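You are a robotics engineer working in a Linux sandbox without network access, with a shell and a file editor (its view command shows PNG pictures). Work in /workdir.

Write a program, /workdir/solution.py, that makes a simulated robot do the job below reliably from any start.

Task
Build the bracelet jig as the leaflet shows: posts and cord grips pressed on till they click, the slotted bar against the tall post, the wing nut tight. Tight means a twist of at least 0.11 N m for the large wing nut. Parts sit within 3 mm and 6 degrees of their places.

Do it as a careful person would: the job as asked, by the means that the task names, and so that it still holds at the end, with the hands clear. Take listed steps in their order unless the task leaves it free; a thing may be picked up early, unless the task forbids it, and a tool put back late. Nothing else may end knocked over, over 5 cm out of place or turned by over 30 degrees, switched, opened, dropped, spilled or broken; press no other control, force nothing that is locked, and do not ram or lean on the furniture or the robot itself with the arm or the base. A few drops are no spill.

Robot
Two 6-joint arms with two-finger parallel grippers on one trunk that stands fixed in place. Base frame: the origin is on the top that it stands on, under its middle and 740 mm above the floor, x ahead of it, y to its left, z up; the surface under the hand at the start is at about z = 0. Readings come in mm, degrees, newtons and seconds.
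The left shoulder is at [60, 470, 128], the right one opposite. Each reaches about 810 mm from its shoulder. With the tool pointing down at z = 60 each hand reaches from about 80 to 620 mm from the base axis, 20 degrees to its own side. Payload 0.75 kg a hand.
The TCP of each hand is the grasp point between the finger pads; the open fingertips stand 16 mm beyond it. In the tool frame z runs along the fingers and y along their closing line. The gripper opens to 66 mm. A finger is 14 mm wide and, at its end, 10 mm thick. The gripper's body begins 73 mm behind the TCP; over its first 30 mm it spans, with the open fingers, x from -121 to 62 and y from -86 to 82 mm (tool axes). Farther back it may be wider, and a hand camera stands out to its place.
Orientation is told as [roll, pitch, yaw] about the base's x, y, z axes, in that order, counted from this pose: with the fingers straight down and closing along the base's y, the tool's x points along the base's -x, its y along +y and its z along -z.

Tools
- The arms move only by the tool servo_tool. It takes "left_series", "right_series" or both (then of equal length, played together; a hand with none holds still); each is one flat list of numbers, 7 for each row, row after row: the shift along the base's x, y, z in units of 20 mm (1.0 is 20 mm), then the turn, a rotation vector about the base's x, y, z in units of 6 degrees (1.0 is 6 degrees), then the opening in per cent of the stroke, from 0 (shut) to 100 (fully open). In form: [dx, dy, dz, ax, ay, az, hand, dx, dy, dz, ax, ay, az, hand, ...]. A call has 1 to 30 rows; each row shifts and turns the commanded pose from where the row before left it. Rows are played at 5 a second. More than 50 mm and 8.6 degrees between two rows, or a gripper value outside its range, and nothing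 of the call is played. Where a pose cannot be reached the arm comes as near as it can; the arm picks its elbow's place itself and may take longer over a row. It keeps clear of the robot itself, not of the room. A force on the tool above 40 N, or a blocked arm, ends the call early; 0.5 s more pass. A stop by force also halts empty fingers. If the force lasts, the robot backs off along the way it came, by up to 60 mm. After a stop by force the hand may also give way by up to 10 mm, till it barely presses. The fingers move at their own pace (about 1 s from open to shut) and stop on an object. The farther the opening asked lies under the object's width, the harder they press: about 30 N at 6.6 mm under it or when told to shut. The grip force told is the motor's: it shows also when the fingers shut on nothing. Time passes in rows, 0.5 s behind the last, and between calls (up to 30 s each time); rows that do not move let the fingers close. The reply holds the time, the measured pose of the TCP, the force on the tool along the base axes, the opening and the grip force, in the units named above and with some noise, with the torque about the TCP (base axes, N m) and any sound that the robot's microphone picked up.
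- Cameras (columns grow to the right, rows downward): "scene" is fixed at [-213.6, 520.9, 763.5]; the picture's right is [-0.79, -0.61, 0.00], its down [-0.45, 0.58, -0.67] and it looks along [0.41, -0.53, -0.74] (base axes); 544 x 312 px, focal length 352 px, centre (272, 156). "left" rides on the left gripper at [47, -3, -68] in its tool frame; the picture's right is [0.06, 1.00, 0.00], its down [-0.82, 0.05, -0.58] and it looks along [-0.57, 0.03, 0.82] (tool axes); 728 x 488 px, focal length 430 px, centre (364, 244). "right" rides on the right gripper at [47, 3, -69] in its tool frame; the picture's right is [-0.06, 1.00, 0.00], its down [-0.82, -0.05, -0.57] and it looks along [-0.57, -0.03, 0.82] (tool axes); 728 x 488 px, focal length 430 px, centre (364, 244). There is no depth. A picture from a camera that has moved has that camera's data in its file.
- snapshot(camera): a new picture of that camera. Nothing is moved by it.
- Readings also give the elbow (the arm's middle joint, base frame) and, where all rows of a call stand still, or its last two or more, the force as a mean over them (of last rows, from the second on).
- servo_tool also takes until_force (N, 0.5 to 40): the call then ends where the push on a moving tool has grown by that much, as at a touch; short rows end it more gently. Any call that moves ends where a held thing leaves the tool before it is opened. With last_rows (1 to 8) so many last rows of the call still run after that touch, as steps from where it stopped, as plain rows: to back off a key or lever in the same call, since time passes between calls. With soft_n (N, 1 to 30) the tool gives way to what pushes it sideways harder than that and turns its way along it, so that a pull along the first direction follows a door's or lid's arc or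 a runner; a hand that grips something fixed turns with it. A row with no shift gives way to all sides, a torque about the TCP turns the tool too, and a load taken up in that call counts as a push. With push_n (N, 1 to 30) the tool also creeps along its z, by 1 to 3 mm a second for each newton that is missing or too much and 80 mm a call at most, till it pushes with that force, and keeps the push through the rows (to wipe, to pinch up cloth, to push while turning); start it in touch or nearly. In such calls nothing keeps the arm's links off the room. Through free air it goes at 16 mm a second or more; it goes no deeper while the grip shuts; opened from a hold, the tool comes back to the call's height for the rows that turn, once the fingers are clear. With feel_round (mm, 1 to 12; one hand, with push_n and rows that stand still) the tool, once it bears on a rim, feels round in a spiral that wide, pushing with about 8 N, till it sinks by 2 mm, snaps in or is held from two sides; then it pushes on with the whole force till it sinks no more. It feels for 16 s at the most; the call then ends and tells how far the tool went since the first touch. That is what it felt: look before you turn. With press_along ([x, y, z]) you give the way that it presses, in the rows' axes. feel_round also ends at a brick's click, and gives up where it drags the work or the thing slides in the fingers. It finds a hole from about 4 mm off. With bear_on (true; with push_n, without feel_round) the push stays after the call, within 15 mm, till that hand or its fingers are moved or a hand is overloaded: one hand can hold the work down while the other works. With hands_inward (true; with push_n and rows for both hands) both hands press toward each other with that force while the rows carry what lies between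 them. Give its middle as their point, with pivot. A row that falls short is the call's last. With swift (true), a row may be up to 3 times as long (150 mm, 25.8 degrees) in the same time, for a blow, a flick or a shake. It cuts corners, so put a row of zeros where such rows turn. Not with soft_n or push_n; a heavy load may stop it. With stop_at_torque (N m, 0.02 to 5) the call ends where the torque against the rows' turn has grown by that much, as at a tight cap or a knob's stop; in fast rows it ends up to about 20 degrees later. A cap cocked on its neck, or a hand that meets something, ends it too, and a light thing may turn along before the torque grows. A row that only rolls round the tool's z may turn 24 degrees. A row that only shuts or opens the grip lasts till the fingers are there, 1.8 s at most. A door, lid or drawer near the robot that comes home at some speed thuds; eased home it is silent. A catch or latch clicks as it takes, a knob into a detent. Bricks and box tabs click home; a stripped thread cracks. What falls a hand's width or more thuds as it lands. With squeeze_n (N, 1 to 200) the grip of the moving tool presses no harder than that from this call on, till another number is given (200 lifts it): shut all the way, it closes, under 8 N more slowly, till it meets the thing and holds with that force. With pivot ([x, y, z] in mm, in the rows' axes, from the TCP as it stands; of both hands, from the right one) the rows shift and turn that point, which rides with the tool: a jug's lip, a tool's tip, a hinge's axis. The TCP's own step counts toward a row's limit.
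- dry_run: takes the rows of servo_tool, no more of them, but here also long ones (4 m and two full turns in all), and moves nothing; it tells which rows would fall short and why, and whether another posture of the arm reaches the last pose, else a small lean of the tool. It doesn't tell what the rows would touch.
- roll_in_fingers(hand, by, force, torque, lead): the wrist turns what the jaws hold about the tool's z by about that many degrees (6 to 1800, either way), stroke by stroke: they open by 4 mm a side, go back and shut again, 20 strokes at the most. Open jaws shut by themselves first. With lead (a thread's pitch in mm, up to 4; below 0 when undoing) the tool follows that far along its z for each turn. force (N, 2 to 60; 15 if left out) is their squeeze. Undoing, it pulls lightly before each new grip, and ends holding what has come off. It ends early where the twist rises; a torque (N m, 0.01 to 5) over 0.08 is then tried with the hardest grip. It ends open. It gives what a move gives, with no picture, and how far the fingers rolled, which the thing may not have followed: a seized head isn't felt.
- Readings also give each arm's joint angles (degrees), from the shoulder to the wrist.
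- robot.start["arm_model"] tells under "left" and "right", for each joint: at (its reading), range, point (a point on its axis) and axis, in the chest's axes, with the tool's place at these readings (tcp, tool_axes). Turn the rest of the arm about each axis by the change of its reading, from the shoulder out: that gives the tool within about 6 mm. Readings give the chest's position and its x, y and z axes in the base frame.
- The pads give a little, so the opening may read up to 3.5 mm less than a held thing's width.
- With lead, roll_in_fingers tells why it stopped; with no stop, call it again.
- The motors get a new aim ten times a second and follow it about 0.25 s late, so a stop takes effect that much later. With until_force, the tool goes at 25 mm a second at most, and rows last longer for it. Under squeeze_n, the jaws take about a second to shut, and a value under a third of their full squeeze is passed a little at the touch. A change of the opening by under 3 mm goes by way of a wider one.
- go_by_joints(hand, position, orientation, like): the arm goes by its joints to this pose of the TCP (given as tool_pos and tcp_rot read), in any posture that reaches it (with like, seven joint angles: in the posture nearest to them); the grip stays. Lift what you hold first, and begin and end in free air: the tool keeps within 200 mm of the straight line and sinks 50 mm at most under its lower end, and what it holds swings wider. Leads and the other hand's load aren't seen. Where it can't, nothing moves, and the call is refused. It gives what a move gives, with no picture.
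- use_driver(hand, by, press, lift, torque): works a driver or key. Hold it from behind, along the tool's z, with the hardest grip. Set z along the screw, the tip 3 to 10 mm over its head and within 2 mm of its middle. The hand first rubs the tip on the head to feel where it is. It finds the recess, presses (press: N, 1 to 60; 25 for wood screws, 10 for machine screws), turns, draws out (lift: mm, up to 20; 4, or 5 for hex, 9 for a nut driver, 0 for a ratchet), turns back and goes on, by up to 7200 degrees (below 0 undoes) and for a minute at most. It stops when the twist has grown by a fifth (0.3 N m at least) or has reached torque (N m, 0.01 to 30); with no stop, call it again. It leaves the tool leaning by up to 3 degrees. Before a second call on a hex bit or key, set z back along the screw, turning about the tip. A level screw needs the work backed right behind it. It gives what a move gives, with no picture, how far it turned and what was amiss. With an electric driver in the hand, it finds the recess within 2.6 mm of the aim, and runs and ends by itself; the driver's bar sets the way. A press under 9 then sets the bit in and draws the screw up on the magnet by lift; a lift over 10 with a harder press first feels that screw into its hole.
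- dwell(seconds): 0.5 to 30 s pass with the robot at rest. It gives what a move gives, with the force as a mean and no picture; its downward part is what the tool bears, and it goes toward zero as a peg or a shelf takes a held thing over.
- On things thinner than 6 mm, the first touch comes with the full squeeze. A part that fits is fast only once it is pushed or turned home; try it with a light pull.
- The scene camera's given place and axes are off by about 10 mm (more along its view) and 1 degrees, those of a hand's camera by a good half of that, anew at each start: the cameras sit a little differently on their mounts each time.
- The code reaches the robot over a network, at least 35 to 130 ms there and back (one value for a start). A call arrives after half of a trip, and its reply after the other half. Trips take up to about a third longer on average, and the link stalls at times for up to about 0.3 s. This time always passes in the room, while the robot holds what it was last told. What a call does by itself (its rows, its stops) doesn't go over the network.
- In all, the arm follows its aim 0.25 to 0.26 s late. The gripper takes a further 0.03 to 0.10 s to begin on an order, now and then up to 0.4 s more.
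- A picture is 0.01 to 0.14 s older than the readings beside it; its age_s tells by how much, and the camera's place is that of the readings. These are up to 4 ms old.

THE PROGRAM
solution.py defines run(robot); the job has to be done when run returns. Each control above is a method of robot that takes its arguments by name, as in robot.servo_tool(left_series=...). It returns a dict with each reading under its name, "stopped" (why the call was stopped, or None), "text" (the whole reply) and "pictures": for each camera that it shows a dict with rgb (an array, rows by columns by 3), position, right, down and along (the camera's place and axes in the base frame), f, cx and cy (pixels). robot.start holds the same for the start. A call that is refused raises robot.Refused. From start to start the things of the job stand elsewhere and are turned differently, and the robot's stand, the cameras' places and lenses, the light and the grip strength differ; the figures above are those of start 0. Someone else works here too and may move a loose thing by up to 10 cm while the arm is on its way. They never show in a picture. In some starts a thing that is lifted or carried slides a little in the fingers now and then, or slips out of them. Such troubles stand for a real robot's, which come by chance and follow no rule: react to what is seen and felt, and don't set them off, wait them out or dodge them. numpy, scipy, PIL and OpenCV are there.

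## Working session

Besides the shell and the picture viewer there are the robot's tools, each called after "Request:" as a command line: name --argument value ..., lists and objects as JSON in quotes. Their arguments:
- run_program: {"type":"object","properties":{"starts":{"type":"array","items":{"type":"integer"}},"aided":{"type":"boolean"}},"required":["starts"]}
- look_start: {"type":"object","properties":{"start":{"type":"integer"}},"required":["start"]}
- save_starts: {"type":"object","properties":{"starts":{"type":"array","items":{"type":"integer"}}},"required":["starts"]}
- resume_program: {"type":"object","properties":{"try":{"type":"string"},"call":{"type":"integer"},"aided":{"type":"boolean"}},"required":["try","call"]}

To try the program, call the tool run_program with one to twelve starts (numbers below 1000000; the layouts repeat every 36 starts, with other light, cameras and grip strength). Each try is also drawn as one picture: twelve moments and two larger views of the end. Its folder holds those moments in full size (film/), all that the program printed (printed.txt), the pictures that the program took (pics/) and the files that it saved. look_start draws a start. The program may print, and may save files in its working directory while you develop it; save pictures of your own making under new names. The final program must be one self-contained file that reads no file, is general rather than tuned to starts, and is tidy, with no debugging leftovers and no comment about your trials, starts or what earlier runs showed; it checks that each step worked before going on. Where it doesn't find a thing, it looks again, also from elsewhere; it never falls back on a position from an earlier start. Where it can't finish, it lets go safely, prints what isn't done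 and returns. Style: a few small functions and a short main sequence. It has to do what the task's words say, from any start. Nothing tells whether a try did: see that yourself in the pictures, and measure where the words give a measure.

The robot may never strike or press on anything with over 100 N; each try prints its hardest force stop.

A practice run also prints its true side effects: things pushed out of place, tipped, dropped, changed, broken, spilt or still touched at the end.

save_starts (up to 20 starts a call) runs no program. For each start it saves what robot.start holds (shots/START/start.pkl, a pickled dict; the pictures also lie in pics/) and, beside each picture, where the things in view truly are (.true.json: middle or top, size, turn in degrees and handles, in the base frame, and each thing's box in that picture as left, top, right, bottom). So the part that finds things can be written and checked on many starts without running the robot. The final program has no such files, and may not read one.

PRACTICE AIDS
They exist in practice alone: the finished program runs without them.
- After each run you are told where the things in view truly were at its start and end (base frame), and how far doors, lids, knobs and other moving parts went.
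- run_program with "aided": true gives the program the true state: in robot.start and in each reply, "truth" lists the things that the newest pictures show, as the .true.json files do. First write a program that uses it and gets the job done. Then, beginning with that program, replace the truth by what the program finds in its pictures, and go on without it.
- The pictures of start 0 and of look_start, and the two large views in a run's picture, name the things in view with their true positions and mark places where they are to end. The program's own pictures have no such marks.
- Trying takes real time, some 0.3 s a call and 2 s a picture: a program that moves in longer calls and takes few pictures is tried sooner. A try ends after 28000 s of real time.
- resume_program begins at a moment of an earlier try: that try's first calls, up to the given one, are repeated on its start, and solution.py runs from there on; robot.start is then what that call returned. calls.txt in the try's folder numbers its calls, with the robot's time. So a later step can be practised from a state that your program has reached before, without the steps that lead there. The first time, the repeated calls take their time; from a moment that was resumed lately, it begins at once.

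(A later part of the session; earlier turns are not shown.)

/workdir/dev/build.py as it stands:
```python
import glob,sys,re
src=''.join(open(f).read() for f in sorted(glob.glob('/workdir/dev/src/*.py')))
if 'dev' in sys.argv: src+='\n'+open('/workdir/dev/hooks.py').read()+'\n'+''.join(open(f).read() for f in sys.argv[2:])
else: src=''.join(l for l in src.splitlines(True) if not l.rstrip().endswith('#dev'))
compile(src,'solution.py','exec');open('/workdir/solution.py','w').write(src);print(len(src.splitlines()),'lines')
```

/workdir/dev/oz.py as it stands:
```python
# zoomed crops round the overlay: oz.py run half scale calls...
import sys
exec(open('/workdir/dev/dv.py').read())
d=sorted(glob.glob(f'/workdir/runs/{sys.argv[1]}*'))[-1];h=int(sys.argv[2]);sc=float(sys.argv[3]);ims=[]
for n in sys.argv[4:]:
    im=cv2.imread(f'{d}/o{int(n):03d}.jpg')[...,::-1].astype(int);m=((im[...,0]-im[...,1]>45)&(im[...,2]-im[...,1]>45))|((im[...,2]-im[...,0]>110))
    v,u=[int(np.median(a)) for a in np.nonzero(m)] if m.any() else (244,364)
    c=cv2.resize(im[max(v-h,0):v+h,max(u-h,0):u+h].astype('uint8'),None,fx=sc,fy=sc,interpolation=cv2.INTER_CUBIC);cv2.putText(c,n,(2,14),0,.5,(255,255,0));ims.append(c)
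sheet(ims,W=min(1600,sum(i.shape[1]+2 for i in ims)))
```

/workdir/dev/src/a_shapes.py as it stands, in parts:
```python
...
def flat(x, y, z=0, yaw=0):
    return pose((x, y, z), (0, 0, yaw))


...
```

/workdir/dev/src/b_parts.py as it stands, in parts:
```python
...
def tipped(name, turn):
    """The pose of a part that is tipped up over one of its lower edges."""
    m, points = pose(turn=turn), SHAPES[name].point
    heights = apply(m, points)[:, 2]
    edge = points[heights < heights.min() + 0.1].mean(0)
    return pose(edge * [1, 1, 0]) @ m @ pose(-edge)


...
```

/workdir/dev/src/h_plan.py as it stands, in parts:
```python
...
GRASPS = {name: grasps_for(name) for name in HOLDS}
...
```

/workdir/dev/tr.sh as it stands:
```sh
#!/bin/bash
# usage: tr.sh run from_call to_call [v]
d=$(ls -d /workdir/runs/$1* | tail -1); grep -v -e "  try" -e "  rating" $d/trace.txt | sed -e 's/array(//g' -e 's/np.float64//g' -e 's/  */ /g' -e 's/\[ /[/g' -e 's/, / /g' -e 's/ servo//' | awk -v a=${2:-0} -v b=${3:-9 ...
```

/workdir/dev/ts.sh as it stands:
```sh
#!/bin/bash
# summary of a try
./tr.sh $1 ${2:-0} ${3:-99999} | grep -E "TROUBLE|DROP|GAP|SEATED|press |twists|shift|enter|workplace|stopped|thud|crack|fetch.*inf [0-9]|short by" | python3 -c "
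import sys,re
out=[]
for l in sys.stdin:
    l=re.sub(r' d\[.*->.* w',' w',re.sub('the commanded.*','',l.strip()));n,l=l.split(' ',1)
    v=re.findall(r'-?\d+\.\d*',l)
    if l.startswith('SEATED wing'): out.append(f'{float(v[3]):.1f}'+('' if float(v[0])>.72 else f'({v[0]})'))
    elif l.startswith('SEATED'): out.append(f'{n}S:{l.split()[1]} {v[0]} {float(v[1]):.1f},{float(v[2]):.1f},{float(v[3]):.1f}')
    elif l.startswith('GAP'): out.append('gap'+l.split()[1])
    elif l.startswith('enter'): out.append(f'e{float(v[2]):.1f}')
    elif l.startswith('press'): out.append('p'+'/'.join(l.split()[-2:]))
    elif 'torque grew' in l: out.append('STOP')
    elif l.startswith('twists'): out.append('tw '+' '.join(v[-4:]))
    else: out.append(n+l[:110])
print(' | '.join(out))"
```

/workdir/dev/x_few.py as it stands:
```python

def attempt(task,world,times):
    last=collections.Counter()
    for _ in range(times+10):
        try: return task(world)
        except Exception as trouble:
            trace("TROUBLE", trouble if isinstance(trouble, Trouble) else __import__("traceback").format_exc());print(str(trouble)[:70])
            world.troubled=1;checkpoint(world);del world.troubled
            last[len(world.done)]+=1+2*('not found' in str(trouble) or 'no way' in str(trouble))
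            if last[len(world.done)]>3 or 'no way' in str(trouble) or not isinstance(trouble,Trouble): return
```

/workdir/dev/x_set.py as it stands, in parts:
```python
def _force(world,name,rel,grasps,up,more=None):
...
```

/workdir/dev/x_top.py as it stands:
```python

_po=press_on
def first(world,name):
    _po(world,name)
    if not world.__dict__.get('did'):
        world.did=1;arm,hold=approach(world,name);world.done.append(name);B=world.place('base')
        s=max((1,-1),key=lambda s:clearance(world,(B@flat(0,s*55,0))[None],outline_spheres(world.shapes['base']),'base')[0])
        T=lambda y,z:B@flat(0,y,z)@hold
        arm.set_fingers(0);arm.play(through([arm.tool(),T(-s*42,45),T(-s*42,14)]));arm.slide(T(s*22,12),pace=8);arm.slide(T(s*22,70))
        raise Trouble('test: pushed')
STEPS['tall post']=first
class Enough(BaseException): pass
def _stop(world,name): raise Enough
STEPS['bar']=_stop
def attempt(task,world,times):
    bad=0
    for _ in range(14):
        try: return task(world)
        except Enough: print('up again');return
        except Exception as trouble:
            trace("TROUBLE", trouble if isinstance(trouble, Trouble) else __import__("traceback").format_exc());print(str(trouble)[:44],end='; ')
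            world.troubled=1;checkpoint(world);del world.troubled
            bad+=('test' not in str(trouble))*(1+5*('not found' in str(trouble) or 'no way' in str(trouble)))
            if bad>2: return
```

Request:
run_program --starts '[217,219,221,223,225]' --aided true

```text
start 217: the program ran to its end; ended at 362 s after 124 calls; force stops 0; side effects: none; picture: runs/076_start217/film.png
truly, at the start (base frame, mm): ruled jig base middle [192.0, -50.0, 27.0], turned -173.0 degrees; slotted jig bar middle [194.0, 113.0, 12.0], turned -167.0 degrees; nylon washer middle [166.0, -162.0, 18.0], turned -97.0 degrees; tall jig post middle [-45.0, -93.0, 29.0], turned 121.0 degrees; short jig post middle [123.0, 16.0, 23.0], turned 62.0 degrees; cord grip middle [27.0, 194.0, 12.0], turned 159.0 degrees; cord grip middle [57.0, -330.0, 12.0], turned -98.0 degrees; jig leaflet middle [472.0, 94.0, 133.0], turned -93.0 degrees; hardware rest middle [163.0, -189.0, 8.0], turned -97.0 degrees; masking tape roll middle [520.0, 400.0, 12.0], turned -90.0 degrees
truly, at the end (base frame, mm): ruled jig base middle [285.0, -29.0, 27.0], turned -105.0 degrees; slotted jig bar middle [194.0, 113.0, 12.0], turned -167.0 degrees; tall jig post middle [309.0, 63.0, 59.0], turned 75.0 degrees; short jig post middle [123.0, 16.0, 23.0], turned 62.0 degrees; cord grip middle [27.0, 194.0, 12.0], turned 159.0 degrees; cord grip middle [57.0, -330.0, 12.0], turned -98.0 degrees; sealed paste pot middle [500.0, 500.0, 42.0], turned -90.0 degrees; masking tape roll middle [520.0, 400.0, 12.0], turned -90.0 degrees; hardware rest middle [163.0, -189.0, 8.0], turned -97.0 degrees
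test: pushed; up again
Not done: bar, washer, wing nut, short post, red grip, green grip

start 219: the program ran to its end; ended at 400 s after 159 calls; force stops 0; side effects: none; picture: runs/076_start219/film.png
truly, at the start (base frame, mm): ruled jig base middle [90.0, -50.0, 27.0], turned -90.0 degrees; slotted jig bar middle [155.0, 41.0, 12.0], turned 86.0 degrees; nylon washer middle [229.0, -113.0, 18.0], turned -95.0 degrees; tall jig post middle [130.0, -306.0, 29.0], turned -72.0 degrees; short jig post middle [24.0, 185.0, 23.0], turned 24.0 degrees; cord grip middle [122.0, 225.0, 12.0], turned 108.0 degrees; cord grip middle [33.0, -275.0, 12.0], turned -165.0 degrees; jig leaflet middle [436.0, -173.0, 133.0], turned -95.0 degrees; hardware rest middle [226.0, -140.0, 8.0], turned -95.0 degrees
truly, at the end (base frame, mm): ruled jig base middle [287.0, 53.0, 27.0], turned -120.0 degrees; slotted jig bar middle [155.0, 41.0, 12.0], turned 86.0 degrees; nylon washer middle [229.0, -113.0, 18.0], turned -95.0 degrees; tall jig post middle [335.0, 135.0, 59.0], turned -121.0 degrees; large wing nut middle [270.0, -249.0, 8.0], turned 118.0 degrees; short jig post middle [24.0, 185.0, 23.0], turned 24.0 degrees; cord grip middle [122.0, 225.0, 12.0], turned 108.0 degrees; cord grip middle [33.0, -275.0, 12.0], turned -165.0 degrees; sealed paste pot middle [550.0, 450.0, 42.0], turned -90.0 degrees; jig leaflet middle [436.0, -173.0, 133.0], turned -95.0 degrees; masking tape roll middle [570.0, 350.0, 12.0], turned -90.0 degrees; hardware rest middle [226.0, -140.0, 8.0], turned -95.0 degrees
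test: pushed; up again
Not done: bar, washer, wing nut, short post, red grip, green grip

start 221: the program ran to its end; ended at 363 s after 120 calls; force stops 0; side effects: none; picture: runs/076_start221/film.png
truly, at the start (base frame, mm): ruled jig base middle [209.0, 85.0, 27.0], turned -101.0 degrees; slotted jig bar middle [170.0, -104.0, 12.0], turned 170.0 degrees; nylon washer middle [256.0, -235.0, 18.0], turned -74.0 degrees; tall jig post middle [170.0, -200.0, 29.0], turned 4.0 degrees; large wing nut middle [355.0, -234.0, 8.0], turned 92.0 degrees; short jig post middle [80.0, 41.0, 23.0], turned -65.0 degrees; cord grip middle [23.0, 258.0, 12.0], turned 103.0 degrees; cord grip middle [66.0, -279.0, 12.0], turned -44.0 degrees; jig leaflet middle [480.0, -172.0, 133.0], turned -90.0 degrees; hardware rest middle [263.0, -261.0, 8.0], turned -74.0 degrees; masking tape roll middle [570.0, 350.0, 12.0], turned -90.0 degrees; sealed paste pot middle [550.0, 450.0, 42.0], turned -90.0 degrees
truly, at the end (base frame, mm): ruled jig base middle [234.0, 80.0, 27.0], turned -116.0 degrees; slotted jig bar middle [170.0, -104.0, 12.0], turned 170.0 degrees; nylon washer middle [256.0, -235.0, 18.0], turned -74.0 degrees; tall jig post middle [276.0, 165.0, 59.0], turned -116.0 degrees; large wing nut middle [355.0, -234.0, 8.0], turned 92.0 degrees; short jig post middle [80.0, 41.0, 23.0], turned -65.0 degrees; cord grip middle [23.0, 258.0, 12.0], turned 103.0 degrees; cord grip middle [66.0, -279.0, 12.0], turned -44.0 degrees; hardware rest middle [263.0, -261.0, 8.0], turned -74.0 degrees; jig leaflet middle [480.0, -172.0, 133.0], turned -90.0 degrees
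test: pushed; up again
Not done: bar, washer, wing nut, short post, red grip, green grip

start 223: the program ran to its end; ended at 292 s after 94 calls; force stops 0; side effects: none; picture: runs/076_start223/film.png
truly, at the start (base frame, mm): ruled jig base middle [210.0, -50.0, 27.0], turned 90.0 degrees; slotted jig bar middle [121.0, -54.0, 12.0], turned -110.0 degrees; tall jig post middle [288.0, -22.0, 29.0], turned -110.0 degrees; cord grip middle [101.0, -311.0, 12.0], turned 13.0 degrees; cord grip middle [187.0, 157.0, 12.0], turned -54.0 degrees; hardware rest middle [99.0, 142.0, 8.0], turned 62.0 degrees
truly, at the end (base frame, mm): ruled jig base middle [237.0, -50.0, 27.0], turned 106.0 degrees; slotted jig bar middle [121.0, -54.0, 12.0], turned -110.0 degrees; nylon washer middle [86.0, 119.0, 18.0], turned 62.0 degrees; tall jig post middle [262.0, -142.0, 59.0], turned -74.0 degrees; large wing nut middle [68.0, 269.0, 8.0], turned -178.0 degrees; short jig post middle [194.0, -245.0, 23.0], turned -63.0 degrees; cord grip middle [101.0, -311.0, 12.0], turned 13.0 degrees; cord grip middle [187.0, 157.0, 12.0], turned -54.0 degrees; hardware rest middle [99.0, 142.0, 8.0], turned 62.0 degrees
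test: pushed; up again
Not done: bar, washer, wing nut, short post, red grip, green grip

start 225: the program ran to its end; ended at 436 s after 170 calls; force stops 0; side effects: none; picture: runs/076_start225/film.png
truly, at the start (base frame, mm): ruled jig base middle [139.0, 65.0, 27.0], turned -93.0 degrees; slotted jig bar middle [253.0, 131.0, 12.0], turned 115.0 degrees; nylon washer middle [217.0, -102.0, 18.0], turned -114.0 degrees; tall jig post middle [39.0, -81.0, 29.0], turned 73.0 degrees; short jig post middle [65.0, 127.0, 23.0], turned -32.0 degrees; cord grip middle [197.0, 301.0, 12.0], turned 135.0 degrees; cord grip middle [172.0, -309.0, 12.0], turned 29.0 degrees; jig leaflet middle [506.0, -125.0, 133.0], turned -90.0 degrees; hardware rest middle [206.0, -127.0, 8.0], turned -114.0 degrees; sealed paste pot middle [550.0, 500.0, 42.0], turned -90.0 degrees; masking tape roll middle [570.0, 400.0, 12.0], turned -90.0 degrees
truly, at the end (base frame, mm): ruled jig base middle [134.0, -34.0, 27.0], turned 45.0 degrees; slotted jig bar middle [253.0, 131.0, 12.0], turned 115.0 degrees; nylon washer middle [217.0, -102.0, 18.0], turned -114.0 degrees; tall jig post middle [68.0, -102.0, 59.0], turned -134.0 degrees; short jig post middle [65.0, 127.0, 23.0], turned -32.0 degrees; cord grip middle [197.0, 301.0, 12.0], turned 135.0 degrees; cord grip middle [172.0, -309.0, 12.0], turned 29.0 degrees; sealed paste pot middle [550.0, 500.0, 42.0], turned -90.0 degrees; masking tape roll middle [570.0, 400.0, 12.0], turned -90.0 degrees; hardware rest middle [206.0, -127.0, 8.0], turned -114.0 degrees; jig leaflet middle [506.0, -125.0, 133.0], turned -90.0 degrees
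test: pushed; up again
Not done: bar, washer, wing nut, short post, red grip, green grip
```

```bash
cd /workdir/dev; for s in 217 219 221 223 225; do echo == $s; grep -E "TROUBLE|shift|found base" ../runs/076_start$s/trace.txt | cut -c1-100; done
```

```text
== 217
[28] found base [ 192.44  -50.67    0.   -173.47    0.05] 0.96
[67] TROUBLE test: pushed
[99] shift base 61 [285. -30.   0.] -105.0 0.0
== 219
[28] found base [ 86.5  -50.18  -0.01 -89.87   0.03] 0.92
[28] shift base 73 [260.  60.   0.] -105.0 0.0
[52] shift tall post 397 [ 110. -120.    0.] 180.0 0.0
[124] TROUBLE test: pushed
== 221
[28] found base [ 213.77   81.92    0.01 -100.93    0.02] 0.97
[28] shift tall post 397 [285.   0.   0.] 150.0 0.0
[85] TROUBLE test: pushed
== 223
[28] found base [208.34 -52.11   0.01  90.05   0.05] 0.96
[58] TROUBLE test: pushed
== 225
[28] found base [141.81  63.97   0.01 -93.22   0.05] 0.96
[28] shift base 2 [135. -60.   0.] -105.0 0.0
[106] TROUBLE test: pushed
[136] shift base 71 [135. -30.   0.] 45.0 0.0
```

```bash
cd /workdir/dev; python3 - <<'E'
s=open('x_top.py').read();f=open('x_set.py').read();f=f[:f.index('_rb,_lb')]
a=s.index("        world.did=1");b=s.index("STEPS['tall post']")
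s=f+s[:a]+"""        world.did={0};world.done.append(name)
        for way in (1,-1): _force(world,'base',flat(0,21*way)@tipped('base',(52*way,0,0)),[g for g in GRASPS['base'] if g.fitting],14)
"""+s[b:]
open('x_top.py','w').write(s)
E
python3 build.py dev x_top.py
```

```text
1838 lines
```

Request:
run_program --starts '[217,223,227,229,231]' --aided true

```text
start 217: the program ran to its end; ended at 450 s after 153 calls; force stops 0; side effects: none; picture: runs/077_start217/film.png
truly, at the start (base frame, mm): ruled jig base middle [192.0, -50.0, 27.0], turned -173.0 degrees; slotted jig bar middle [194.0, 113.0, 12.0], turned -167.0 degrees; nylon washer middle [166.0, -162.0, 18.0], turned -97.0 degrees; tall jig post middle [-45.0, -93.0, 29.0], turned 121.0 degrees; short jig post middle [123.0, 16.0, 23.0], turned 62.0 degrees; cord grip middle [27.0, 194.0, 12.0], turned 159.0 degrees; cord grip middle [57.0, -330.0, 12.0], turned -98.0 degrees; jig leaflet middle [472.0, 94.0, 133.0], turned -93.0 degrees; hardware rest middle [163.0, -189.0, 8.0], turned -97.0 degrees; masking tape roll middle [520.0, 400.0, 12.0], turned -90.0 degrees
truly, at the end (base frame, mm): ruled jig base middle [286.0, -30.0, 27.0], turned -104.0 degrees; slotted jig bar middle [258.0, 100.0, 12.0], turned -165.0 degrees; tall jig post middle [309.0, 62.0, 59.0], turned 76.0 degrees; short jig post middle [123.0, 16.0, 23.0], turned 62.0 degrees; cord grip middle [27.0, 194.0, 12.0], turned 159.0 degrees; cord grip middle [57.0, -330.0, 12.0], turned -98.0 degrees; sealed paste pot middle [500.0, 500.0, 42.0], turned -90.0 degrees; masking tape roll middle [520.0, 400.0, 12.0], turned -90.0 degrees; hardware rest middle [163.0, -190.0, 8.0], turned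 -97.0 degrees
test: upset base; up again
Not done: bar, washer, wing nut, short post, red grip, green grip

start 223: the program ran to its end; ended at 390 s after 133 calls; force stops 0; side effects: none; picture: runs/077_start223/film.png
truly, at the start (base frame, mm): ruled jig base middle [210.0, -50.0, 27.0], turned 90.0 degrees; slotted jig bar middle [121.0, -54.0, 12.0], turned -110.0 degrees; tall jig post middle [288.0, -22.0, 29.0], turned -110.0 degrees; cord grip middle [101.0, -311.0, 12.0], turned 13.0 degrees; cord grip middle [187.0, 157.0, 12.0], turned -54.0 degrees; hardware rest middle [99.0, 142.0, 8.0], turned 62.0 degrees
truly, at the end (base frame, mm): ruled jig base middle [255.0, -26.0, 27.0], turned 87.0 degrees; slotted jig bar middle [121.0, -54.0, 12.0], turned -110.0 degrees; nylon washer middle [86.0, 119.0, 18.0], turned 62.0 degrees; tall jig post middle [251.0, -121.0, 59.0], turned -92.0 degrees; large wing nut middle [68.0, 269.0, 8.0], turned -178.0 degrees; short jig post middle [194.0, -245.0, 23.0], turned -63.0 degrees; cord grip middle [101.0, -311.0, 12.0], turned 13.0 degrees; cord grip middle [187.0, 157.0, 12.0], turned -54.0 degrees; hardware rest middle [99.0, 142.0, 8.0], turned 62.0 degrees
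test: upset base; up again
Not done: bar, washer, wing nut, short post, red grip, green grip

start 227: the program ran to its end; ended at 369 s after 128 calls; force stops 0; side effects: none; picture: runs/077_start227/film.png
truly, at the start (base frame, mm): ruled jig base middle [125.0, -110.0, 27.0], turned -93.0 degrees; slotted jig bar middle [216.0, -32.0, 12.0], turned 79.0 degrees; nylon washer middle [300.0, -183.0, 18.0], turned -109.0 degrees; tall jig post middle [197.0, -206.0, 29.0], turned -18.0 degrees; large wing nut middle [247.0, -322.0, 8.0], turned -159.0 degrees; short jig post middle [223.0, 139.0, 23.0], turned 142.0 degrees; cord grip middle [225.0, 256.0, 12.0], turned 27.0 degrees; cord grip middle [223.0, -427.0, 12.0], turned -151.0 degrees; sealed paste pot middle [550.0, 450.0, 42.0], turned -90.0 degrees; masking tape roll middle [570.0, 350.0, 12.0], turned -90.0 degrees; hardware rest middle [291.0, -209.0, 8.0], turned -109.0 degrees; jig leaflet middle [497.0, -91.0, 133.0], turned -98.0 degrees
truly, at the end (base frame, mm): ruled jig base middle [129.0, -172.0, 27.0], turned 116.0 degrees; slotted jig bar middle [216.0, -32.0, 12.0], turned 79.0 degrees; nylon washer middle [300.0, -183.0, 18.0], turned -109.0 degrees; tall jig post middle [171.0, -257.0, 59.0], turned 116.0 degrees; large wing nut middle [247.0, -322.0, 8.0], turned -159.0 degrees; short jig post middle [223.0, 139.0, 23.0], turned 142.0 degrees; cord grip middle [225.0, 256.0, 12.0], turned 27.0 degrees; cord grip middle [223.0, -427.0, 12.0], turned -151.0 degrees; hardware rest middle [291.0, -209.0, 8.0], turned -109.0 degrees; sealed paste pot middle [550.0, 450.0, 42.0], turned -90.0 degrees
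test: upset base; up again
Not done: bar, washer, wing nut, short post, red grip, green grip

start 229: the program ran to its end; ended at 408 s after 153 calls; force stops 0; side effects: none; picture: runs/077_start229/film.png
truly, at the start (base frame, mm): ruled jig base middle [90.0, -50.0, 27.0], turned -90.0 degrees; slotted jig bar middle [227.0, 57.0, 12.0], turned 94.0 degrees; nylon washer middle [198.0, -97.0, 18.0], turned -111.0 degrees; tall jig post middle [106.0, -241.0, 29.0], turned 66.0 degrees; large wing nut middle [275.0, -88.0, 8.0], turned -124.0 degrees; short jig post middle [18.0, 142.0, 23.0], turned -62.0 degrees; cord grip middle [286.0, 266.0, 12.0], turned -22.0 degrees; cord grip middle [190.0, -352.0, 12.0], turned 110.0 degrees; jig leaflet middle [515.0, -8.0, 133.0], turned -93.0 degrees; hardware rest middle [188.0, -122.0, 8.0], turned -111.0 degrees; masking tape roll middle [570.0, 350.0, 12.0], turned -90.0 degrees; sealed paste pot middle [550.0, 450.0, 42.0], turned -90.0 degrees
truly, at the end (base frame, mm): ruled jig base middle [81.0, 177.0, 27.0], turned 90.0 degrees; slotted jig bar middle [227.0, 57.0, 12.0], turned 94.0 degrees; nylon washer middle [198.0, -97.0, 18.0], turned -111.0 degrees; tall jig post middle [80.0, 82.0, 59.0], turned 89.0 degrees; large wing nut middle [275.0, -88.0, 8.0], turned -124.0 degrees; short jig post middle [18.0, 142.0, 23.0], turned -62.0 degrees; cord grip middle [286.0, 266.0, 12.0], turned -22.0 degrees; sealed paste pot middle [550.0, 450.0, 42.0], turned -90.0 degrees; masking tape roll middle [570.0, 350.0, 12.0], turned -90.0 degrees; hardware rest middle [188.0, -122.0, 8.0], turned -111.0 degrees
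test: upset base; up again
Not done: bar, washer, wing nut, short post, red grip, green grip

start 231: the program ran to its end; ended at 552 s after 220 calls; force stops 0; side effects: none; picture: runs/077_start231/film.png
truly, at the start (base frame, mm): ruled jig base middle [90.0, 50.0, 27.0], turned -90.0 degrees; slotted jig bar middle [262.0, 103.0, 12.0], turned -81.0 degrees; nylon washer middle [189.0, -69.0, 18.0], turned -55.0 degrees; tall jig post middle [100.0, -112.0, 29.0], turned 30.0 degrees; large wing nut middle [189.0, -176.0, 8.0], turned 20.0 degrees; short jig post middle [0.0, 118.0, 23.0], turned 91.0 degrees; cord grip middle [91.0, 321.0, 12.0], turned 150.0 degrees; cord grip middle [123.0, -245.0, 12.0], turned -45.0 degrees; jig leaflet middle [449.0, -57.0, 133.0], turned -85.0 degrees; hardware rest middle [204.0, -91.0, 8.0], turned -55.0 degrees; masking tape roll middle [570.0, 450.0, 12.0], turned -90.0 degrees; sealed paste pot middle [550.0, 550.0, 42.0], turned -90.0 degrees
truly, at the end (base frame, mm): ruled jig base middle [144.0, 87.0, 27.0], turned -61.0 degrees; slotted jig bar middle [262.0, 103.0, 12.0], turned -81.0 degrees; nylon washer middle [189.0, -69.0, 18.0], turned -55.0 degrees; tall jig post middle [97.0, 170.0, 59.0], turned 119.0 degrees; large wing nut middle [189.0, -176.0, 8.0], turned 20.0 degrees; short jig post middle [0.0, 118.0, 23.0], turned 91.0 degrees; cord grip middle [91.0, 321.0, 12.0], turned 150.0 degrees; cord grip middle [123.0, -245.0, 12.0], turned -45.0 degrees
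test: upset base; up again
Not done: bar, washer, wing nut, short post, red grip, green grip
```

```bash
cd /workdir/dev; for s in 217 223 227 229 231; do echo == $s; grep -E "TROUBLE|shift|found base" ../runs/077_start$s/trace.txt | grep -v "^\[2[89]\]" | cut -c1-100; done
```

```text
== 217
[66] TROUBLE test: upset base
[98] found base [194.41 -15.19  21.84  30.65  84.04] 0.94
[98] shift base 43 [210. 210.   0.] 0.0 0.0
[123] shift base 15 [285. -30.   0.] -105.0 0.0
== 223
[65] TROUBLE test: upset base
[98] found base [286.23 -56.68  20.9  -83.91  90.  ] 0.9
[98] shift base 81 [260. -30.   0.] 90.0 0.0
== 227
[70] TROUBLE test: upset base
[101] found base [  89.63 -231.56   20.9   125.85   90.  ] 0.93
[101] shift base 89 [ 110. -180.    0.] 120.0 0.0
== 229
[118] TROUBLE test: upset base
[148] found base [ 77.81 177.08   0.    89.56   0.  ] 0.93
== 231
[126] TROUBLE test: upset base
[157] found base [ 84.27 120.22  20.9   93.49  90.  ] 0.9
[157] shift base 35 [135. 150.   0.] -90.0 0.0
[190] shift base 24 [135.  90.   0.] -60.0 0.0
```

```bash
cd /workdir/dev; rm -rf old/src_0310; cp -r src old/src_0310; python3 build.py dev x_few.py; cat sm.py | head -40
```

```text
1814 lines
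# compact summaries: sm.py prefix
import sys,re,glob,subprocess
for d in sorted(glob.glob(f'/workdir/runs/{sys.argv[1]}*')):
    out=[];nut=[]
    for x in subprocess.run(['./ts.sh',d.split('/')[-1]],capture_output=True,text=True).stdout.strip().split(' | '):
        if re.fullmatch(r'-?[\d.]+(\(.*\))?|STOP',x): nut.append(x);continue
        if nut: out.append(f'nut{len(nut)}:{nut[0]}..{" ".join(nut[1:][-2:])}'+''.join(' '+n for n in nut if '(' in n and float(n.split('(')[1][:-1])<.69));nut=[]
        m=re.match(r'(\[\d+\])S:(\w+) ([\d.]+) (.*)',x)
        if m:
            v=[float(a) for a in m[4].split(',')]
            out.append(m[2] if float(m[3])>.78 and max(map(abs,v))<.9 else x)
        elif x=='p14/1' or 'workplace' in x: pass
        elif x.startswith('tw'): out.append('tw'+x.split()[-1])
        elif 'shift' in x: out.append(re.sub(r' \d+ \[.*\] [-\d.]+',' ',x).replace(' 0.0',''))
        else: out.append(x)
    print(d.split('/')[-1],' '.join(out))
```

Request:
run_program --starts '[337,338,340,342,343,345,347]' --aided true

```text
start 337: the program ran to its end; ended at 1101 s after 469 calls; force stops 0; side effects: none; picture: runs/078_start337/film.png
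truly, at the start (base frame, mm): ruled jig base middle [90.0, -50.0, 27.0], turned -90.0 degrees; slotted jig bar middle [227.0, 57.0, 12.0], turned 94.0 degrees; tall jig post middle [106.0, -241.0, 29.0], turned 66.0 degrees; short jig post middle [18.0, 142.0, 23.0], turned -62.0 degrees; cord grip middle [286.0, 266.0, 12.0], turned -22.0 degrees; jig leaflet middle [515.0, -8.0, 133.0], turned -93.0 degrees; hardware rest middle [188.0, -122.0, 8.0], turned -111.0 degrees; masking tape roll middle [570.0, 350.0, 12.0], turned -90.0 degrees; sealed paste pot middle [550.0, 450.0, 42.0], turned -90.0 degrees
truly, at the end (base frame, mm): ruled jig base middle [113.0, 146.0, 27.0], turned 75.0 degrees; slotted jig bar middle [115.0, 155.0, 41.0], turned 75.0 degrees; nylon washer middle [124.0, 187.0, 42.0], turned -33.0 degrees; tall jig post middle [88.0, 55.0, 59.0], turned 75.0 degrees; large wing nut middle [124.0, 187.0, 52.0], turned -135.0 degrees; short jig post middle [138.0, 238.0, 65.0], turned -105.0 degrees; cord grip middle [88.0, 55.0, 90.0], turned -105.0 degrees; cord grip middle [138.0, 238.0, 90.0], turned 74.0 degrees; sealed paste pot middle [550.0, 450.0, 42.0], turned -90.0 degrees; masking tape roll middle [570.0, 350.0, 12.0], turned -90.0 degrees; hardware rest middle [188.0, -122.0, 8.0], turned -111.0 degrees
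The jig is built.

start 338: the program ran to its end; ended at 1216 s after 505 calls; force stops 0; side effects: none; picture: runs/078_start338/film.png
truly, at the start (base frame, mm): ruled jig base middle [123.0, 109.0, 27.0], turned -83.0 degrees; slotted jig bar middle [287.0, 137.0, 12.0], turned -41.0 degrees; nylon washer middle [230.0, -103.0, 18.0], turned -90.0 degrees; tall jig post middle [308.0, -64.0, 29.0], turned -69.0 degrees; large wing nut middle [240.0, 10.0, 8.0], turned 178.0 degrees; short jig post middle [34.0, 115.0, 23.0], turned -38.0 degrees; cord grip middle [135.0, 294.0, 12.0], turned -124.0 degrees; cord grip middle [169.0, -251.0, 12.0], turned 58.0 degrees; hardware rest middle [230.0, -130.0, 8.0], turned -90.0 degrees
truly, at the end (base frame, mm): ruled jig base middle [209.0, 30.0, 27.0], turned -149.0 degrees; slotted jig bar middle [201.0, 26.0, 41.0], turned -149.0 degrees; nylon washer middle [173.0, 9.0, 42.0], turned 52.0 degrees; tall jig post middle [290.0, 80.0, 59.0], turned 31.0 degrees; large wing nut middle [173.0, 9.0, 52.0], turned 34.0 degrees; short jig post middle [128.0, -19.0, 65.0], turned -149.0 degrees; cord grip middle [290.0, 80.0, 90.0], turned -149.0 degrees; cord grip middle [128.0, -19.0, 90.0], turned -149.0 degrees; sealed paste pot middle [550.0, 550.0, 42.0], turned -90.0 degrees; masking tape roll middle [570.0, 450.0, 12.0], turned -90.0 degrees; hardware rest middle [230.0, -130.0, 8.0], turned -90.0 degrees
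the right arm was stopped: out of reach
The jig is built.

start 340: the program ran to its end; ended at 1352 s after 606 calls; force stops 0; side effects: none; picture: runs/078_start340/film.png
truly, at the start (base frame, mm): ruled jig base middle [47.0, -192.0, 27.0], turned 102.0 degrees; slotted jig bar middle [283.0, 153.0, 12.0], turned 68.0 degrees; nylon washer middle [206.0, -171.0, 18.0], turned -62.0 degrees; tall jig post middle [90.0, 1.0, 29.0], turned -117.0 degrees; large wing nut middle [291.0, -161.0, 8.0], turned 89.0 degrees; short jig post middle [128.0, 199.0, 23.0], turned 54.0 degrees; cord grip middle [108.0, 264.0, 12.0], turned -36.0 degrees; cord grip middle [171.0, -302.0, 12.0], turned 80.0 degrees; jig leaflet middle [517.0, -22.0, 133.0], turned -91.0 degrees; hardware rest middle [219.0, -195.0, 8.0], turned -62.0 degrees
truly, at the end (base frame, mm): ruled jig base middle [192.0, 28.0, 27.0], turned -36.0 degrees; slotted jig bar middle [200.0, 22.0, 41.0], turned -36.0 degrees; nylon washer middle [226.0, 3.0, 42.0], turned -149.0 degrees; tall jig post middle [116.0, 84.0, 59.0], turned -36.0 degrees; large wing nut middle [226.0, 3.0, 52.0], turned 117.0 degrees; short jig post middle [269.0, -28.0, 65.0], turned -36.0 degrees; cord grip middle [116.0, 84.0, 90.0], turned -36.0 degrees; cord grip middle [269.0, -28.0, 90.0], turned 144.0 degrees; hardware rest middle [219.0, -195.0, 8.0], turned -62.0 degrees
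The jig is built.

start 342: the program ran to its end; ended at 693 s after 226 calls; force stops 0; side effects: none; picture: runs/078_start342/film.png
truly, at the start (base frame, mm): ruled jig base middle [90.0, 50.0, 27.0], turned -90.0 degrees; slotted jig bar middle [204.0, 149.0, 12.0], turned -80.0 degrees; nylon washer middle [180.0, -23.0, 18.0], turned -87.0 degrees; tall jig post middle [59.0, -94.0, 29.0], turned -93.0 degrees; large wing nut middle [334.0, -185.0, 8.0], turned -137.0 degrees; short jig post middle [9.0, 177.0, 23.0], turned 143.0 degrees; cord grip middle [158.0, 341.0, 12.0], turned 14.0 degrees; cord grip middle [95.0, -264.0, 12.0], turned -78.0 degrees; jig leaflet middle [424.0, 119.0, 133.0], turned -89.0 degrees; hardware rest middle [182.0, -49.0, 8.0], turned -87.0 degrees; masking tape roll middle [570.0, 450.0, 12.0], turned -90.0 degrees; sealed paste pot middle [550.0, 550.0, 42.0], turned -90.0 degrees
truly, at the end (base frame, mm): ruled jig base middle [106.0, 147.0, 27.0], turned -89.0 degrees; slotted jig bar middle [204.0, 149.0, 12.0], turned -80.0 degrees; nylon washer middle [180.0, -23.0, 18.0], turned -87.0 degrees; tall jig post middle [55.0, -49.0, 29.0], turned -87.0 degrees; short jig post middle [9.0, 177.0, 23.0], turned 143.0 degrees; cord grip middle [158.0, 341.0, 12.0], turned 14.0 degrees; cord grip middle [95.0, -264.0, 12.0], turned -78.0 degrees; sealed paste pot middle [550.0, 550.0, 42.0], turned -90.0 degrees; masking tape roll middle [570.0, 450.0, 12.0], turned -90.0 degrees; jig leaflet middle [424.0, 119.0, 133.0], turned -89.0 degrees
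the base is not where it was
the tall post slid in the fingers
the left arm has no free way
the tall post slipped
the tall post slipped
Not done: tall post, bar, washer, wing nut, short post, red grip, green grip

start 343: the program ran to its end; ended at 1196 s after 511 calls; force stops 0; side effects: none; picture: runs/078_start343/film.png
truly, at the start (base frame, mm): ruled jig base middle [116.0, -48.0, 27.0], turned 104.0 degrees; slotted jig bar middle [273.0, -30.0, 12.0], turned 24.0 degrees; nylon washer middle [275.0, -215.0, 18.0], turned -94.0 degrees; tall jig post middle [76.0, -266.0, 29.0], turned 155.0 degrees; large wing nut middle [166.0, -206.0, 8.0], turned 9.0 degrees; short jig post middle [8.0, 168.0, 23.0], turned 169.0 degrees; cord grip middle [122.0, 332.0, 12.0], turned 104.0 degrees; cord grip middle [177.0, -264.0, 12.0], turned 74.0 degrees; hardware rest middle [273.0, -242.0, 8.0], turned -94.0 degrees; jig leaflet middle [505.0, -78.0, 133.0], turned -95.0 degrees; masking tape roll middle [570.0, 350.0, 12.0], turned -90.0 degrees
truly, at the end (base frame, mm): ruled jig base middle [150.0, -3.0, 27.0], turned 39.0 degrees; slotted jig bar middle [159.0, 3.0, 41.0], turned 39.0 degrees; nylon washer middle [183.0, 23.0, 42.0], turned -178.0 degrees; tall jig post middle [76.0, -63.0, 59.0], turned 39.0 degrees; large wing nut middle [183.0, 23.0, 52.0], turned 16.0 degrees; short jig post middle [226.0, 57.0, 65.0], turned -141.0 degrees; cord grip middle [76.0, -63.0, 90.0], turned -142.0 degrees; cord grip middle [226.0, 57.0, 90.0], turned 39.0 degrees; hardware rest middle [273.0, -242.0, 8.0], turned -94.0 degrees; sealed paste pot middle [550.0, 450.0, 42.0], turned -90.0 degrees; masking tape roll middle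 [570.0, 350.0, 12.0], turned -90.0 degrees
The jig is built.

start 345: the program ran to its end; ended at 1132 s after 476 calls; force stops 0; side effects: none; picture: runs/078_start345/film.png
truly, at the start (base frame, mm): ruled jig base middle [90.0, 50.0, 27.0], turned -90.0 degrees; slotted jig bar middle [213.0, 77.0, 12.0], turned 106.0 degrees; nylon washer middle [242.0, -120.0, 18.0], turned -90.0 degrees; tall jig post middle [137.0, -142.0, 29.0], turned 53.0 degrees; large wing nut middle [159.0, -70.0, 8.0], turned -85.0 degrees; short jig post middle [0.0, 102.0, 23.0], turned -29.0 degrees; cord grip middle [43.0, 279.0, 12.0], turned -2.0 degrees; cord grip middle [265.0, -249.0, 12.0], turned -76.0 degrees; jig leaflet middle [448.0, 55.0, 133.0], turned -103.0 degrees; hardware rest middle [242.0, -147.0, 8.0], turned -90.0 degrees; masking tape roll middle [570.0, 450.0, 12.0], turned -90.0 degrees; sealed paste pot middle [550.0, 550.0, 42.0], turned -90.0 degrees
truly, at the end (base frame, mm): ruled jig base middle [101.0, 114.0, 27.0], turned 71.0 degrees; slotted jig bar middle [104.0, 123.0, 41.0], turned 70.0 degrees; nylon washer middle [114.0, 153.0, 42.0], turned 177.0 degrees; tall jig post middle [69.0, 25.0, 59.0], turned 71.0 degrees; large wing nut middle [115.0, 154.0, 52.0], turned -56.0 degrees; short jig post middle [133.0, 204.0, 65.0], turned -109.0 degrees; cord grip middle [69.0, 25.0, 90.0], turned 71.0 degrees; cord grip middle [133.0, 204.0, 90.0], turned -109.0 degrees; sealed paste pot middle [550.0, 550.0, 42.0], turned -90.0 degrees; masking tape roll middle [570.0, 450.0, 12.0], turned -90.0 degrees; hardware rest middle [242.0, -147.0, 8.0], turned -90.0 degrees
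The jig is built.

start 347: the program ran to its end; ended at 1144 s after 503 calls; force stops 0; side effects: none; picture: runs/078_start347/film.png
truly, at the start (base frame, mm): ruled jig base middle [172.0, -98.0, 27.0], turned 96.0 degrees; slotted jig bar middle [116.0, 108.0, 12.0], turned -169.0 degrees; nylon washer middle [108.0, 277.0, 18.0], turned 119.0 degrees; tall jig post middle [190.0, 247.0, 29.0], turned -145.0 degrees; short jig post middle [278.0, -53.0, 23.0], turned 113.0 degrees; cord grip middle [160.0, -275.0, 12.0], turned -136.0 degrees; cord grip middle [212.0, 346.0, 12.0], turned 59.0 degrees; hardware rest middle [95.0, 301.0, 8.0], turned 119.0 degrees
truly, at the end (base frame, mm): ruled jig base middle [153.0, -30.0, 27.0], turned 32.0 degrees; slotted jig bar middle [161.0, -25.0, 41.0], turned 32.0 degrees; nylon washer middle [188.0, -8.0, 42.0], turned -23.0 degrees; large wing nut middle [189.0, -7.0, 52.0], turned 106.0 degrees; cord grip middle [73.0, -81.0, 90.0], turned 33.0 degrees; cord grip middle [233.0, 21.0, 90.0], turned 32.0 degrees; hardware rest middle [95.0, 301.0, 8.0], turned 119.0 degrees
The jig is built.
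```

```bash
cd /workdir/dev; python3 sm.py 078 | cut -c1-420; W=150 ./tr.sh 078_start342 60 226 | grep -v -E "CHECKPOINT|found (bar|rest|red|green|short|washer|wing)|travel|side" | head -70
```

```text
078_start337 [28]shift base  e4.1 tall gap0 bar e8.3 washer [134]shift wing nut  e6.7 nut7:5.4..2.7 2.2 gap0 bar nut8:1.7..STOP -0.3 tw0.28 e8.2 short e5.4 red [417]shift green grip  e6.4 green
078_start338 [28]shift base  e6.8 tall gap0 bar e8.4 washer e6.4 nut5:4.8..2.9 2.1 gap0 bar nut10:1.7..STOP -1.0 tw0.27 [361]TROUBLE the right arm was stopped: out of reach [393]shift base  e7.3 short e3.6 red e3.6 green
078_start340 [28]shift base  e6.4 [74]S:tall 0.78 0.6,1.5,1.2 gap0 bar e8.3 washer e6.0 nut8:5.3..3.0 2.3 gap0 bar nut9:2.4..STOP 0.1 tw0.15 nut1:-0.1.. tw0.19 nut1:0.1.. tw0.13 nut3:0.2..STOP 0.1 tw0.17 nut1:0.3.. tw0.19 nut1:0.2.. tw0.33 e2.4 short e3.4 red e5.5 green
078_start342 [28]shift base  [34]TROUBLE the base is not where it was [82]TROUBLE the tall post slid in the fingers [118]S:tall 0.03 0.5,-0.6,-1.2 [155]TROUBLE the tall post slipped [210]TROUBLE the tall post slipped
078_start343 [28]shift base  e5.3 tall gap0 bar e4.4 washer e4.7 nut6:4.8..2.8 2.5 gap0 bar nut10:3.8..STOP -0.5 tw0.09 nut4:0.0..0.1 0.2 tw0.34 e12.0 e12.0 e11.8 e11.8 e5.7 short e0.1 red e1.5 green
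078_start345 [29]shift base  e6.2 tall gap0 bar e4.5 washer e7.5 nut5:4.5..3.2 2.5 gap1 bar nut10:2.8..STOP -0.7 tw0.29 e8.2 short e1.5 red [416]shift green grip  e5.4 green
078_start347 [28]shift base  e8.4 tall gap0 [107]S:bar 0.89 -0.1,1.1,3.5 e8.3 washer e5.7 nut6:4.4..2.8 2.4 gap0 bar nut8:1.7..STOP -0.7 tw0.16 nut1:-0.8.. tw0.27 e11.4 e11.4 e10.0 e6.2 short e4.9 red e4.1 green
[65] found base [102.59 151.97 0. -88.72 0. ] 0.79
[65] workplace 24.07 25.64 133
[65] fetch tall post 3.68
[65] option tall post left 35 18 170.0 170.0
[71] look tall post ([0.76 1. ]) [6.64 -7.84 6.61 -0.56 0.78 -0.38]))
[71] truth talljigpos:[59,-94,29]y-93t0z[0,58]
[73] look tall post ([0.74 1. ]) [1.28 -1.62 1.19 -1.4  1.02 1.16]))
[73] truth talljigpos:[59,-92,29]y-92t3z[0,59]
[80] grip 17.3 [-0.09 -0.37 -1.29 -0.25 -0.14 -0. ]
[82] held tall post [0.17 0.2 0.51] [13.01 -44.07 -4.77 -72.05 -3.39 -0.13]
[82] look None None
[82] truth talljigpos:[58,-79,52]y-93t2z[23,82]
[82] TROUBLE the tall post slid in the fingers
[118] look base ([0.93 0.75]) [0.75 8.54 3.55 -0.13 -1.06 0.03]))
[118] truth ruledjigba:[106,147,27]y-89t0z[0,54]
[118] SEATED tall post 0.03 [0.53 -0.63 -1.2 2. 1.01 5.94]
[143] found tall post [55.01 -77.37 0. 87.13 0. ] 0.93
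[143] workplace 21.2 25.04 140
[143] fetch tall post 2.98
[143] option tall post left 35 18 170.0 170.0
[149] look tall post ([0.92 1. ]) [6.42 -7.6  1.63 0.74 0.53 -0.21]))
[149] truth talljigpos:[58,-80,29]y-93t0z[0,58]
[151] look tall post ([0.86 1. ]) [1.4  -1.45 0.73 -1.38 0.4  4.37]))
[151] truth talljigpos:[58,-78,29]y-89t0z[0,58]
[153] grip 17.2 [-0.64 0.22 -0.35 0.33 0.11 -0.28]
[155] held tall post [0.18 0.1 0.38] [10.15 -43.09 -25.69 -60.59 1.84 -0.68]
[155] TROUBLE the tall post slipped
[194] workplace 25.28 26.97 144
[194] fetch tall post 4.93
[194] option tall post left 33 18 160.0 159.99
[200] look tall post ([0.94 1. ]) [5.06 -4.11 0.02 0.15 0.01 -0.7 ]))
[200] truth talljigpos:[57,-66,29]y-90t0z[0,58]
[203] look tall post ([0.93 1. ]) [3.49 0.01 -0.7  0.44 0.16 4.83]))
[203] truth talljigpos:[57,-63,29]y-85t0z[0,58]
[208] grip 17.2 [0.24 -1.15 -0.28 0.52 0.14 -0.1 ]
[210] held tall post [0.15 0.15 0.28] [8.22 -43.35 7.71 -46.31 2.48 -3.46]
[210] TROUBLE the tall post slipped
```

```bash
cd /workdir/dev; python3 oz.py 078_start342 400 0.7 71 73 82 149 151 155 2>&1 | tail -2; W=210 ./tr.sh 078_start342 66 90 v | grep "#"; ls ../runs/078_start342/film
```

```text
       ~~~~~~~~~~~~~~~~~~~~~~~~~~~~~~~~~~~~^^^^^^^^^^
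TypeError: 'NoneType' object is not subscriptable
 #66 r n30 d[163.9 -249.6 20.5] -> [315.4 -281.0 259.0] [-6.1 4.6 108.1] F[8.5 5.3 3.5] Tz0.08 w66.0 
 #67 r n30 d[-56.2 -193.4 -23.2] -> [258.4 -477.3 240.8] [-2.9 -0.2 2.4] F[7.3 0.0 3.2] Tz-0.01 w66.0 
 #68 r n2 d[0. 0. 0.] -> [258.3 -477.3 240.7] [-2.9 -0.2 2.4] F[6.3 1.0 3.5] Tz0.03 w66.0 
 #69 l n30 d[-50.6 -487.4 -73. ] -> [214.6 -20.2 155.6] [-1.0 9.1 0.5] F[-5.7 15.7 -5.4] Tz0.04 w33.8 
 #70 l n12 d[-149.5 -72.6 -63.9] -> [65.6 -94.9 90.7] [2.3 11.6 0.1] F[-3.0 21.7 -3.4] Tz0.07 w33.8 
 #72 l n6 d[6.2 7. -15.1] -> [70.9 -86.7 61.6] [0.7 11.1 0.3] F[1.4 -24.2 0.0] Tz-0.06 w33.8 
 #74 l n6 d[-6.1 2.8 -23.9] -> [67.8 -83.3 39.9] [0.5 10.9 1.0] F[2.1 -21.8 -1.0] Tz-0.05 w33.8 
 #75 l n5 d[-1.8 1.6 0.3] -> [65.9 -81.4 39.8] [0.6 10.9 1.0] F[1.9 -21.6 -1.1] Tz-0.03 w33.8 
 #76 l n5 d[0.5 -2.3 0. ] -> [66.0 -81.7 40.6] [0.5 10.8 1.1] F[0.3 -0.2 -3.3] Tz0.0 w33.8 
 #77 l n5 d[-0.1 0.2 -15. ] -> [66.0 -82.8 36.3] [0.7 10.9 1.1] F[-0.9 16.8 -1.1] Tz0.04 w33.8 
 #78 l n5 d[-0.1 -0.7 8.6] -> [65.6 -83.6 38.4] [0.8 10.8 1.1] F[1.3 -8.0 0.5] Tz-0.04 w33.8 
 #79 l n5 d[1.8 0.9 -0. ] -> [65.9 -83.1 40.0] [1.0 10.8 1.1] F[-1.1 2.9 -1.9] Tz0.03 w33.8 
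 #80 l n5 d[0. 0. 0.] -> [66.3 -83.1 40.0] [1.0 10.7 1.1] F[0.3 -5.2 0.7] Tz0.01 w17.3 
 #81 l n6 d[-0.1 -0.9 35. ] -> [65.9 -82.5 63.0] [1.1 10.8 0.9] F[-0.8 -0.9 -5.9] Tz0.06 w17.3 
 #83 l n5 d[-0.1 0.3 15. ] -> [65.9 -84.1 79.5] [0.9 10.8 0.9] F[-0.2 0.6 -5.9] Tz0.01 w17.3 
 #84 l n7 d[-1.1 0.3 -11.7] -> [65.9 -84.2 81.6] [0.8 10.8 0.8] F[-0.9 13.8 -3.8] Tz0.07 w17.3 
 #85 l n5 d[0. 0. 0.] -> [65.9 -84.5 82.0] [0.8 10.8 0.8] F[-0.4 16.1 -2.5] Tz0.01 w32.0 
 #86 l n7 d[-0.4 -1.1 38.5] -> [65.7 -85.9 121.6] [1.2 11.0 0.3] F[-0.8 21.2 -5.2] Tz0.03 w32.0 
 #87 l n5 d[0. -0. 0.] -> [65.7 -86.8 120.9] [1.1 11.0 0.4] F[1.1 -8.8 4.8] Tz-0.05 w66.0 
 #88 r n5 d[0. -0. 0.] -> [256.0 -477.4 239.8] [-2.9 0.1 2.3] F[1.5 -0.6 -0.4] Tz0.0 w66.0 
 #89 l n18 d[129.6 151.7 117.7] -> [197.3 61.1 235.2] [0.6 20.9 2.9] F[6.6 -13.2 4.7] Tz0.07 w66.0 
00_0s.png
01_30s.png
02_51s.png
03_80s.png
04_135s.png
05_175s.png
06_242s.png
07_301s.png
08_399s.png
09_499s.png
10_590s.png
11_693s.png
```

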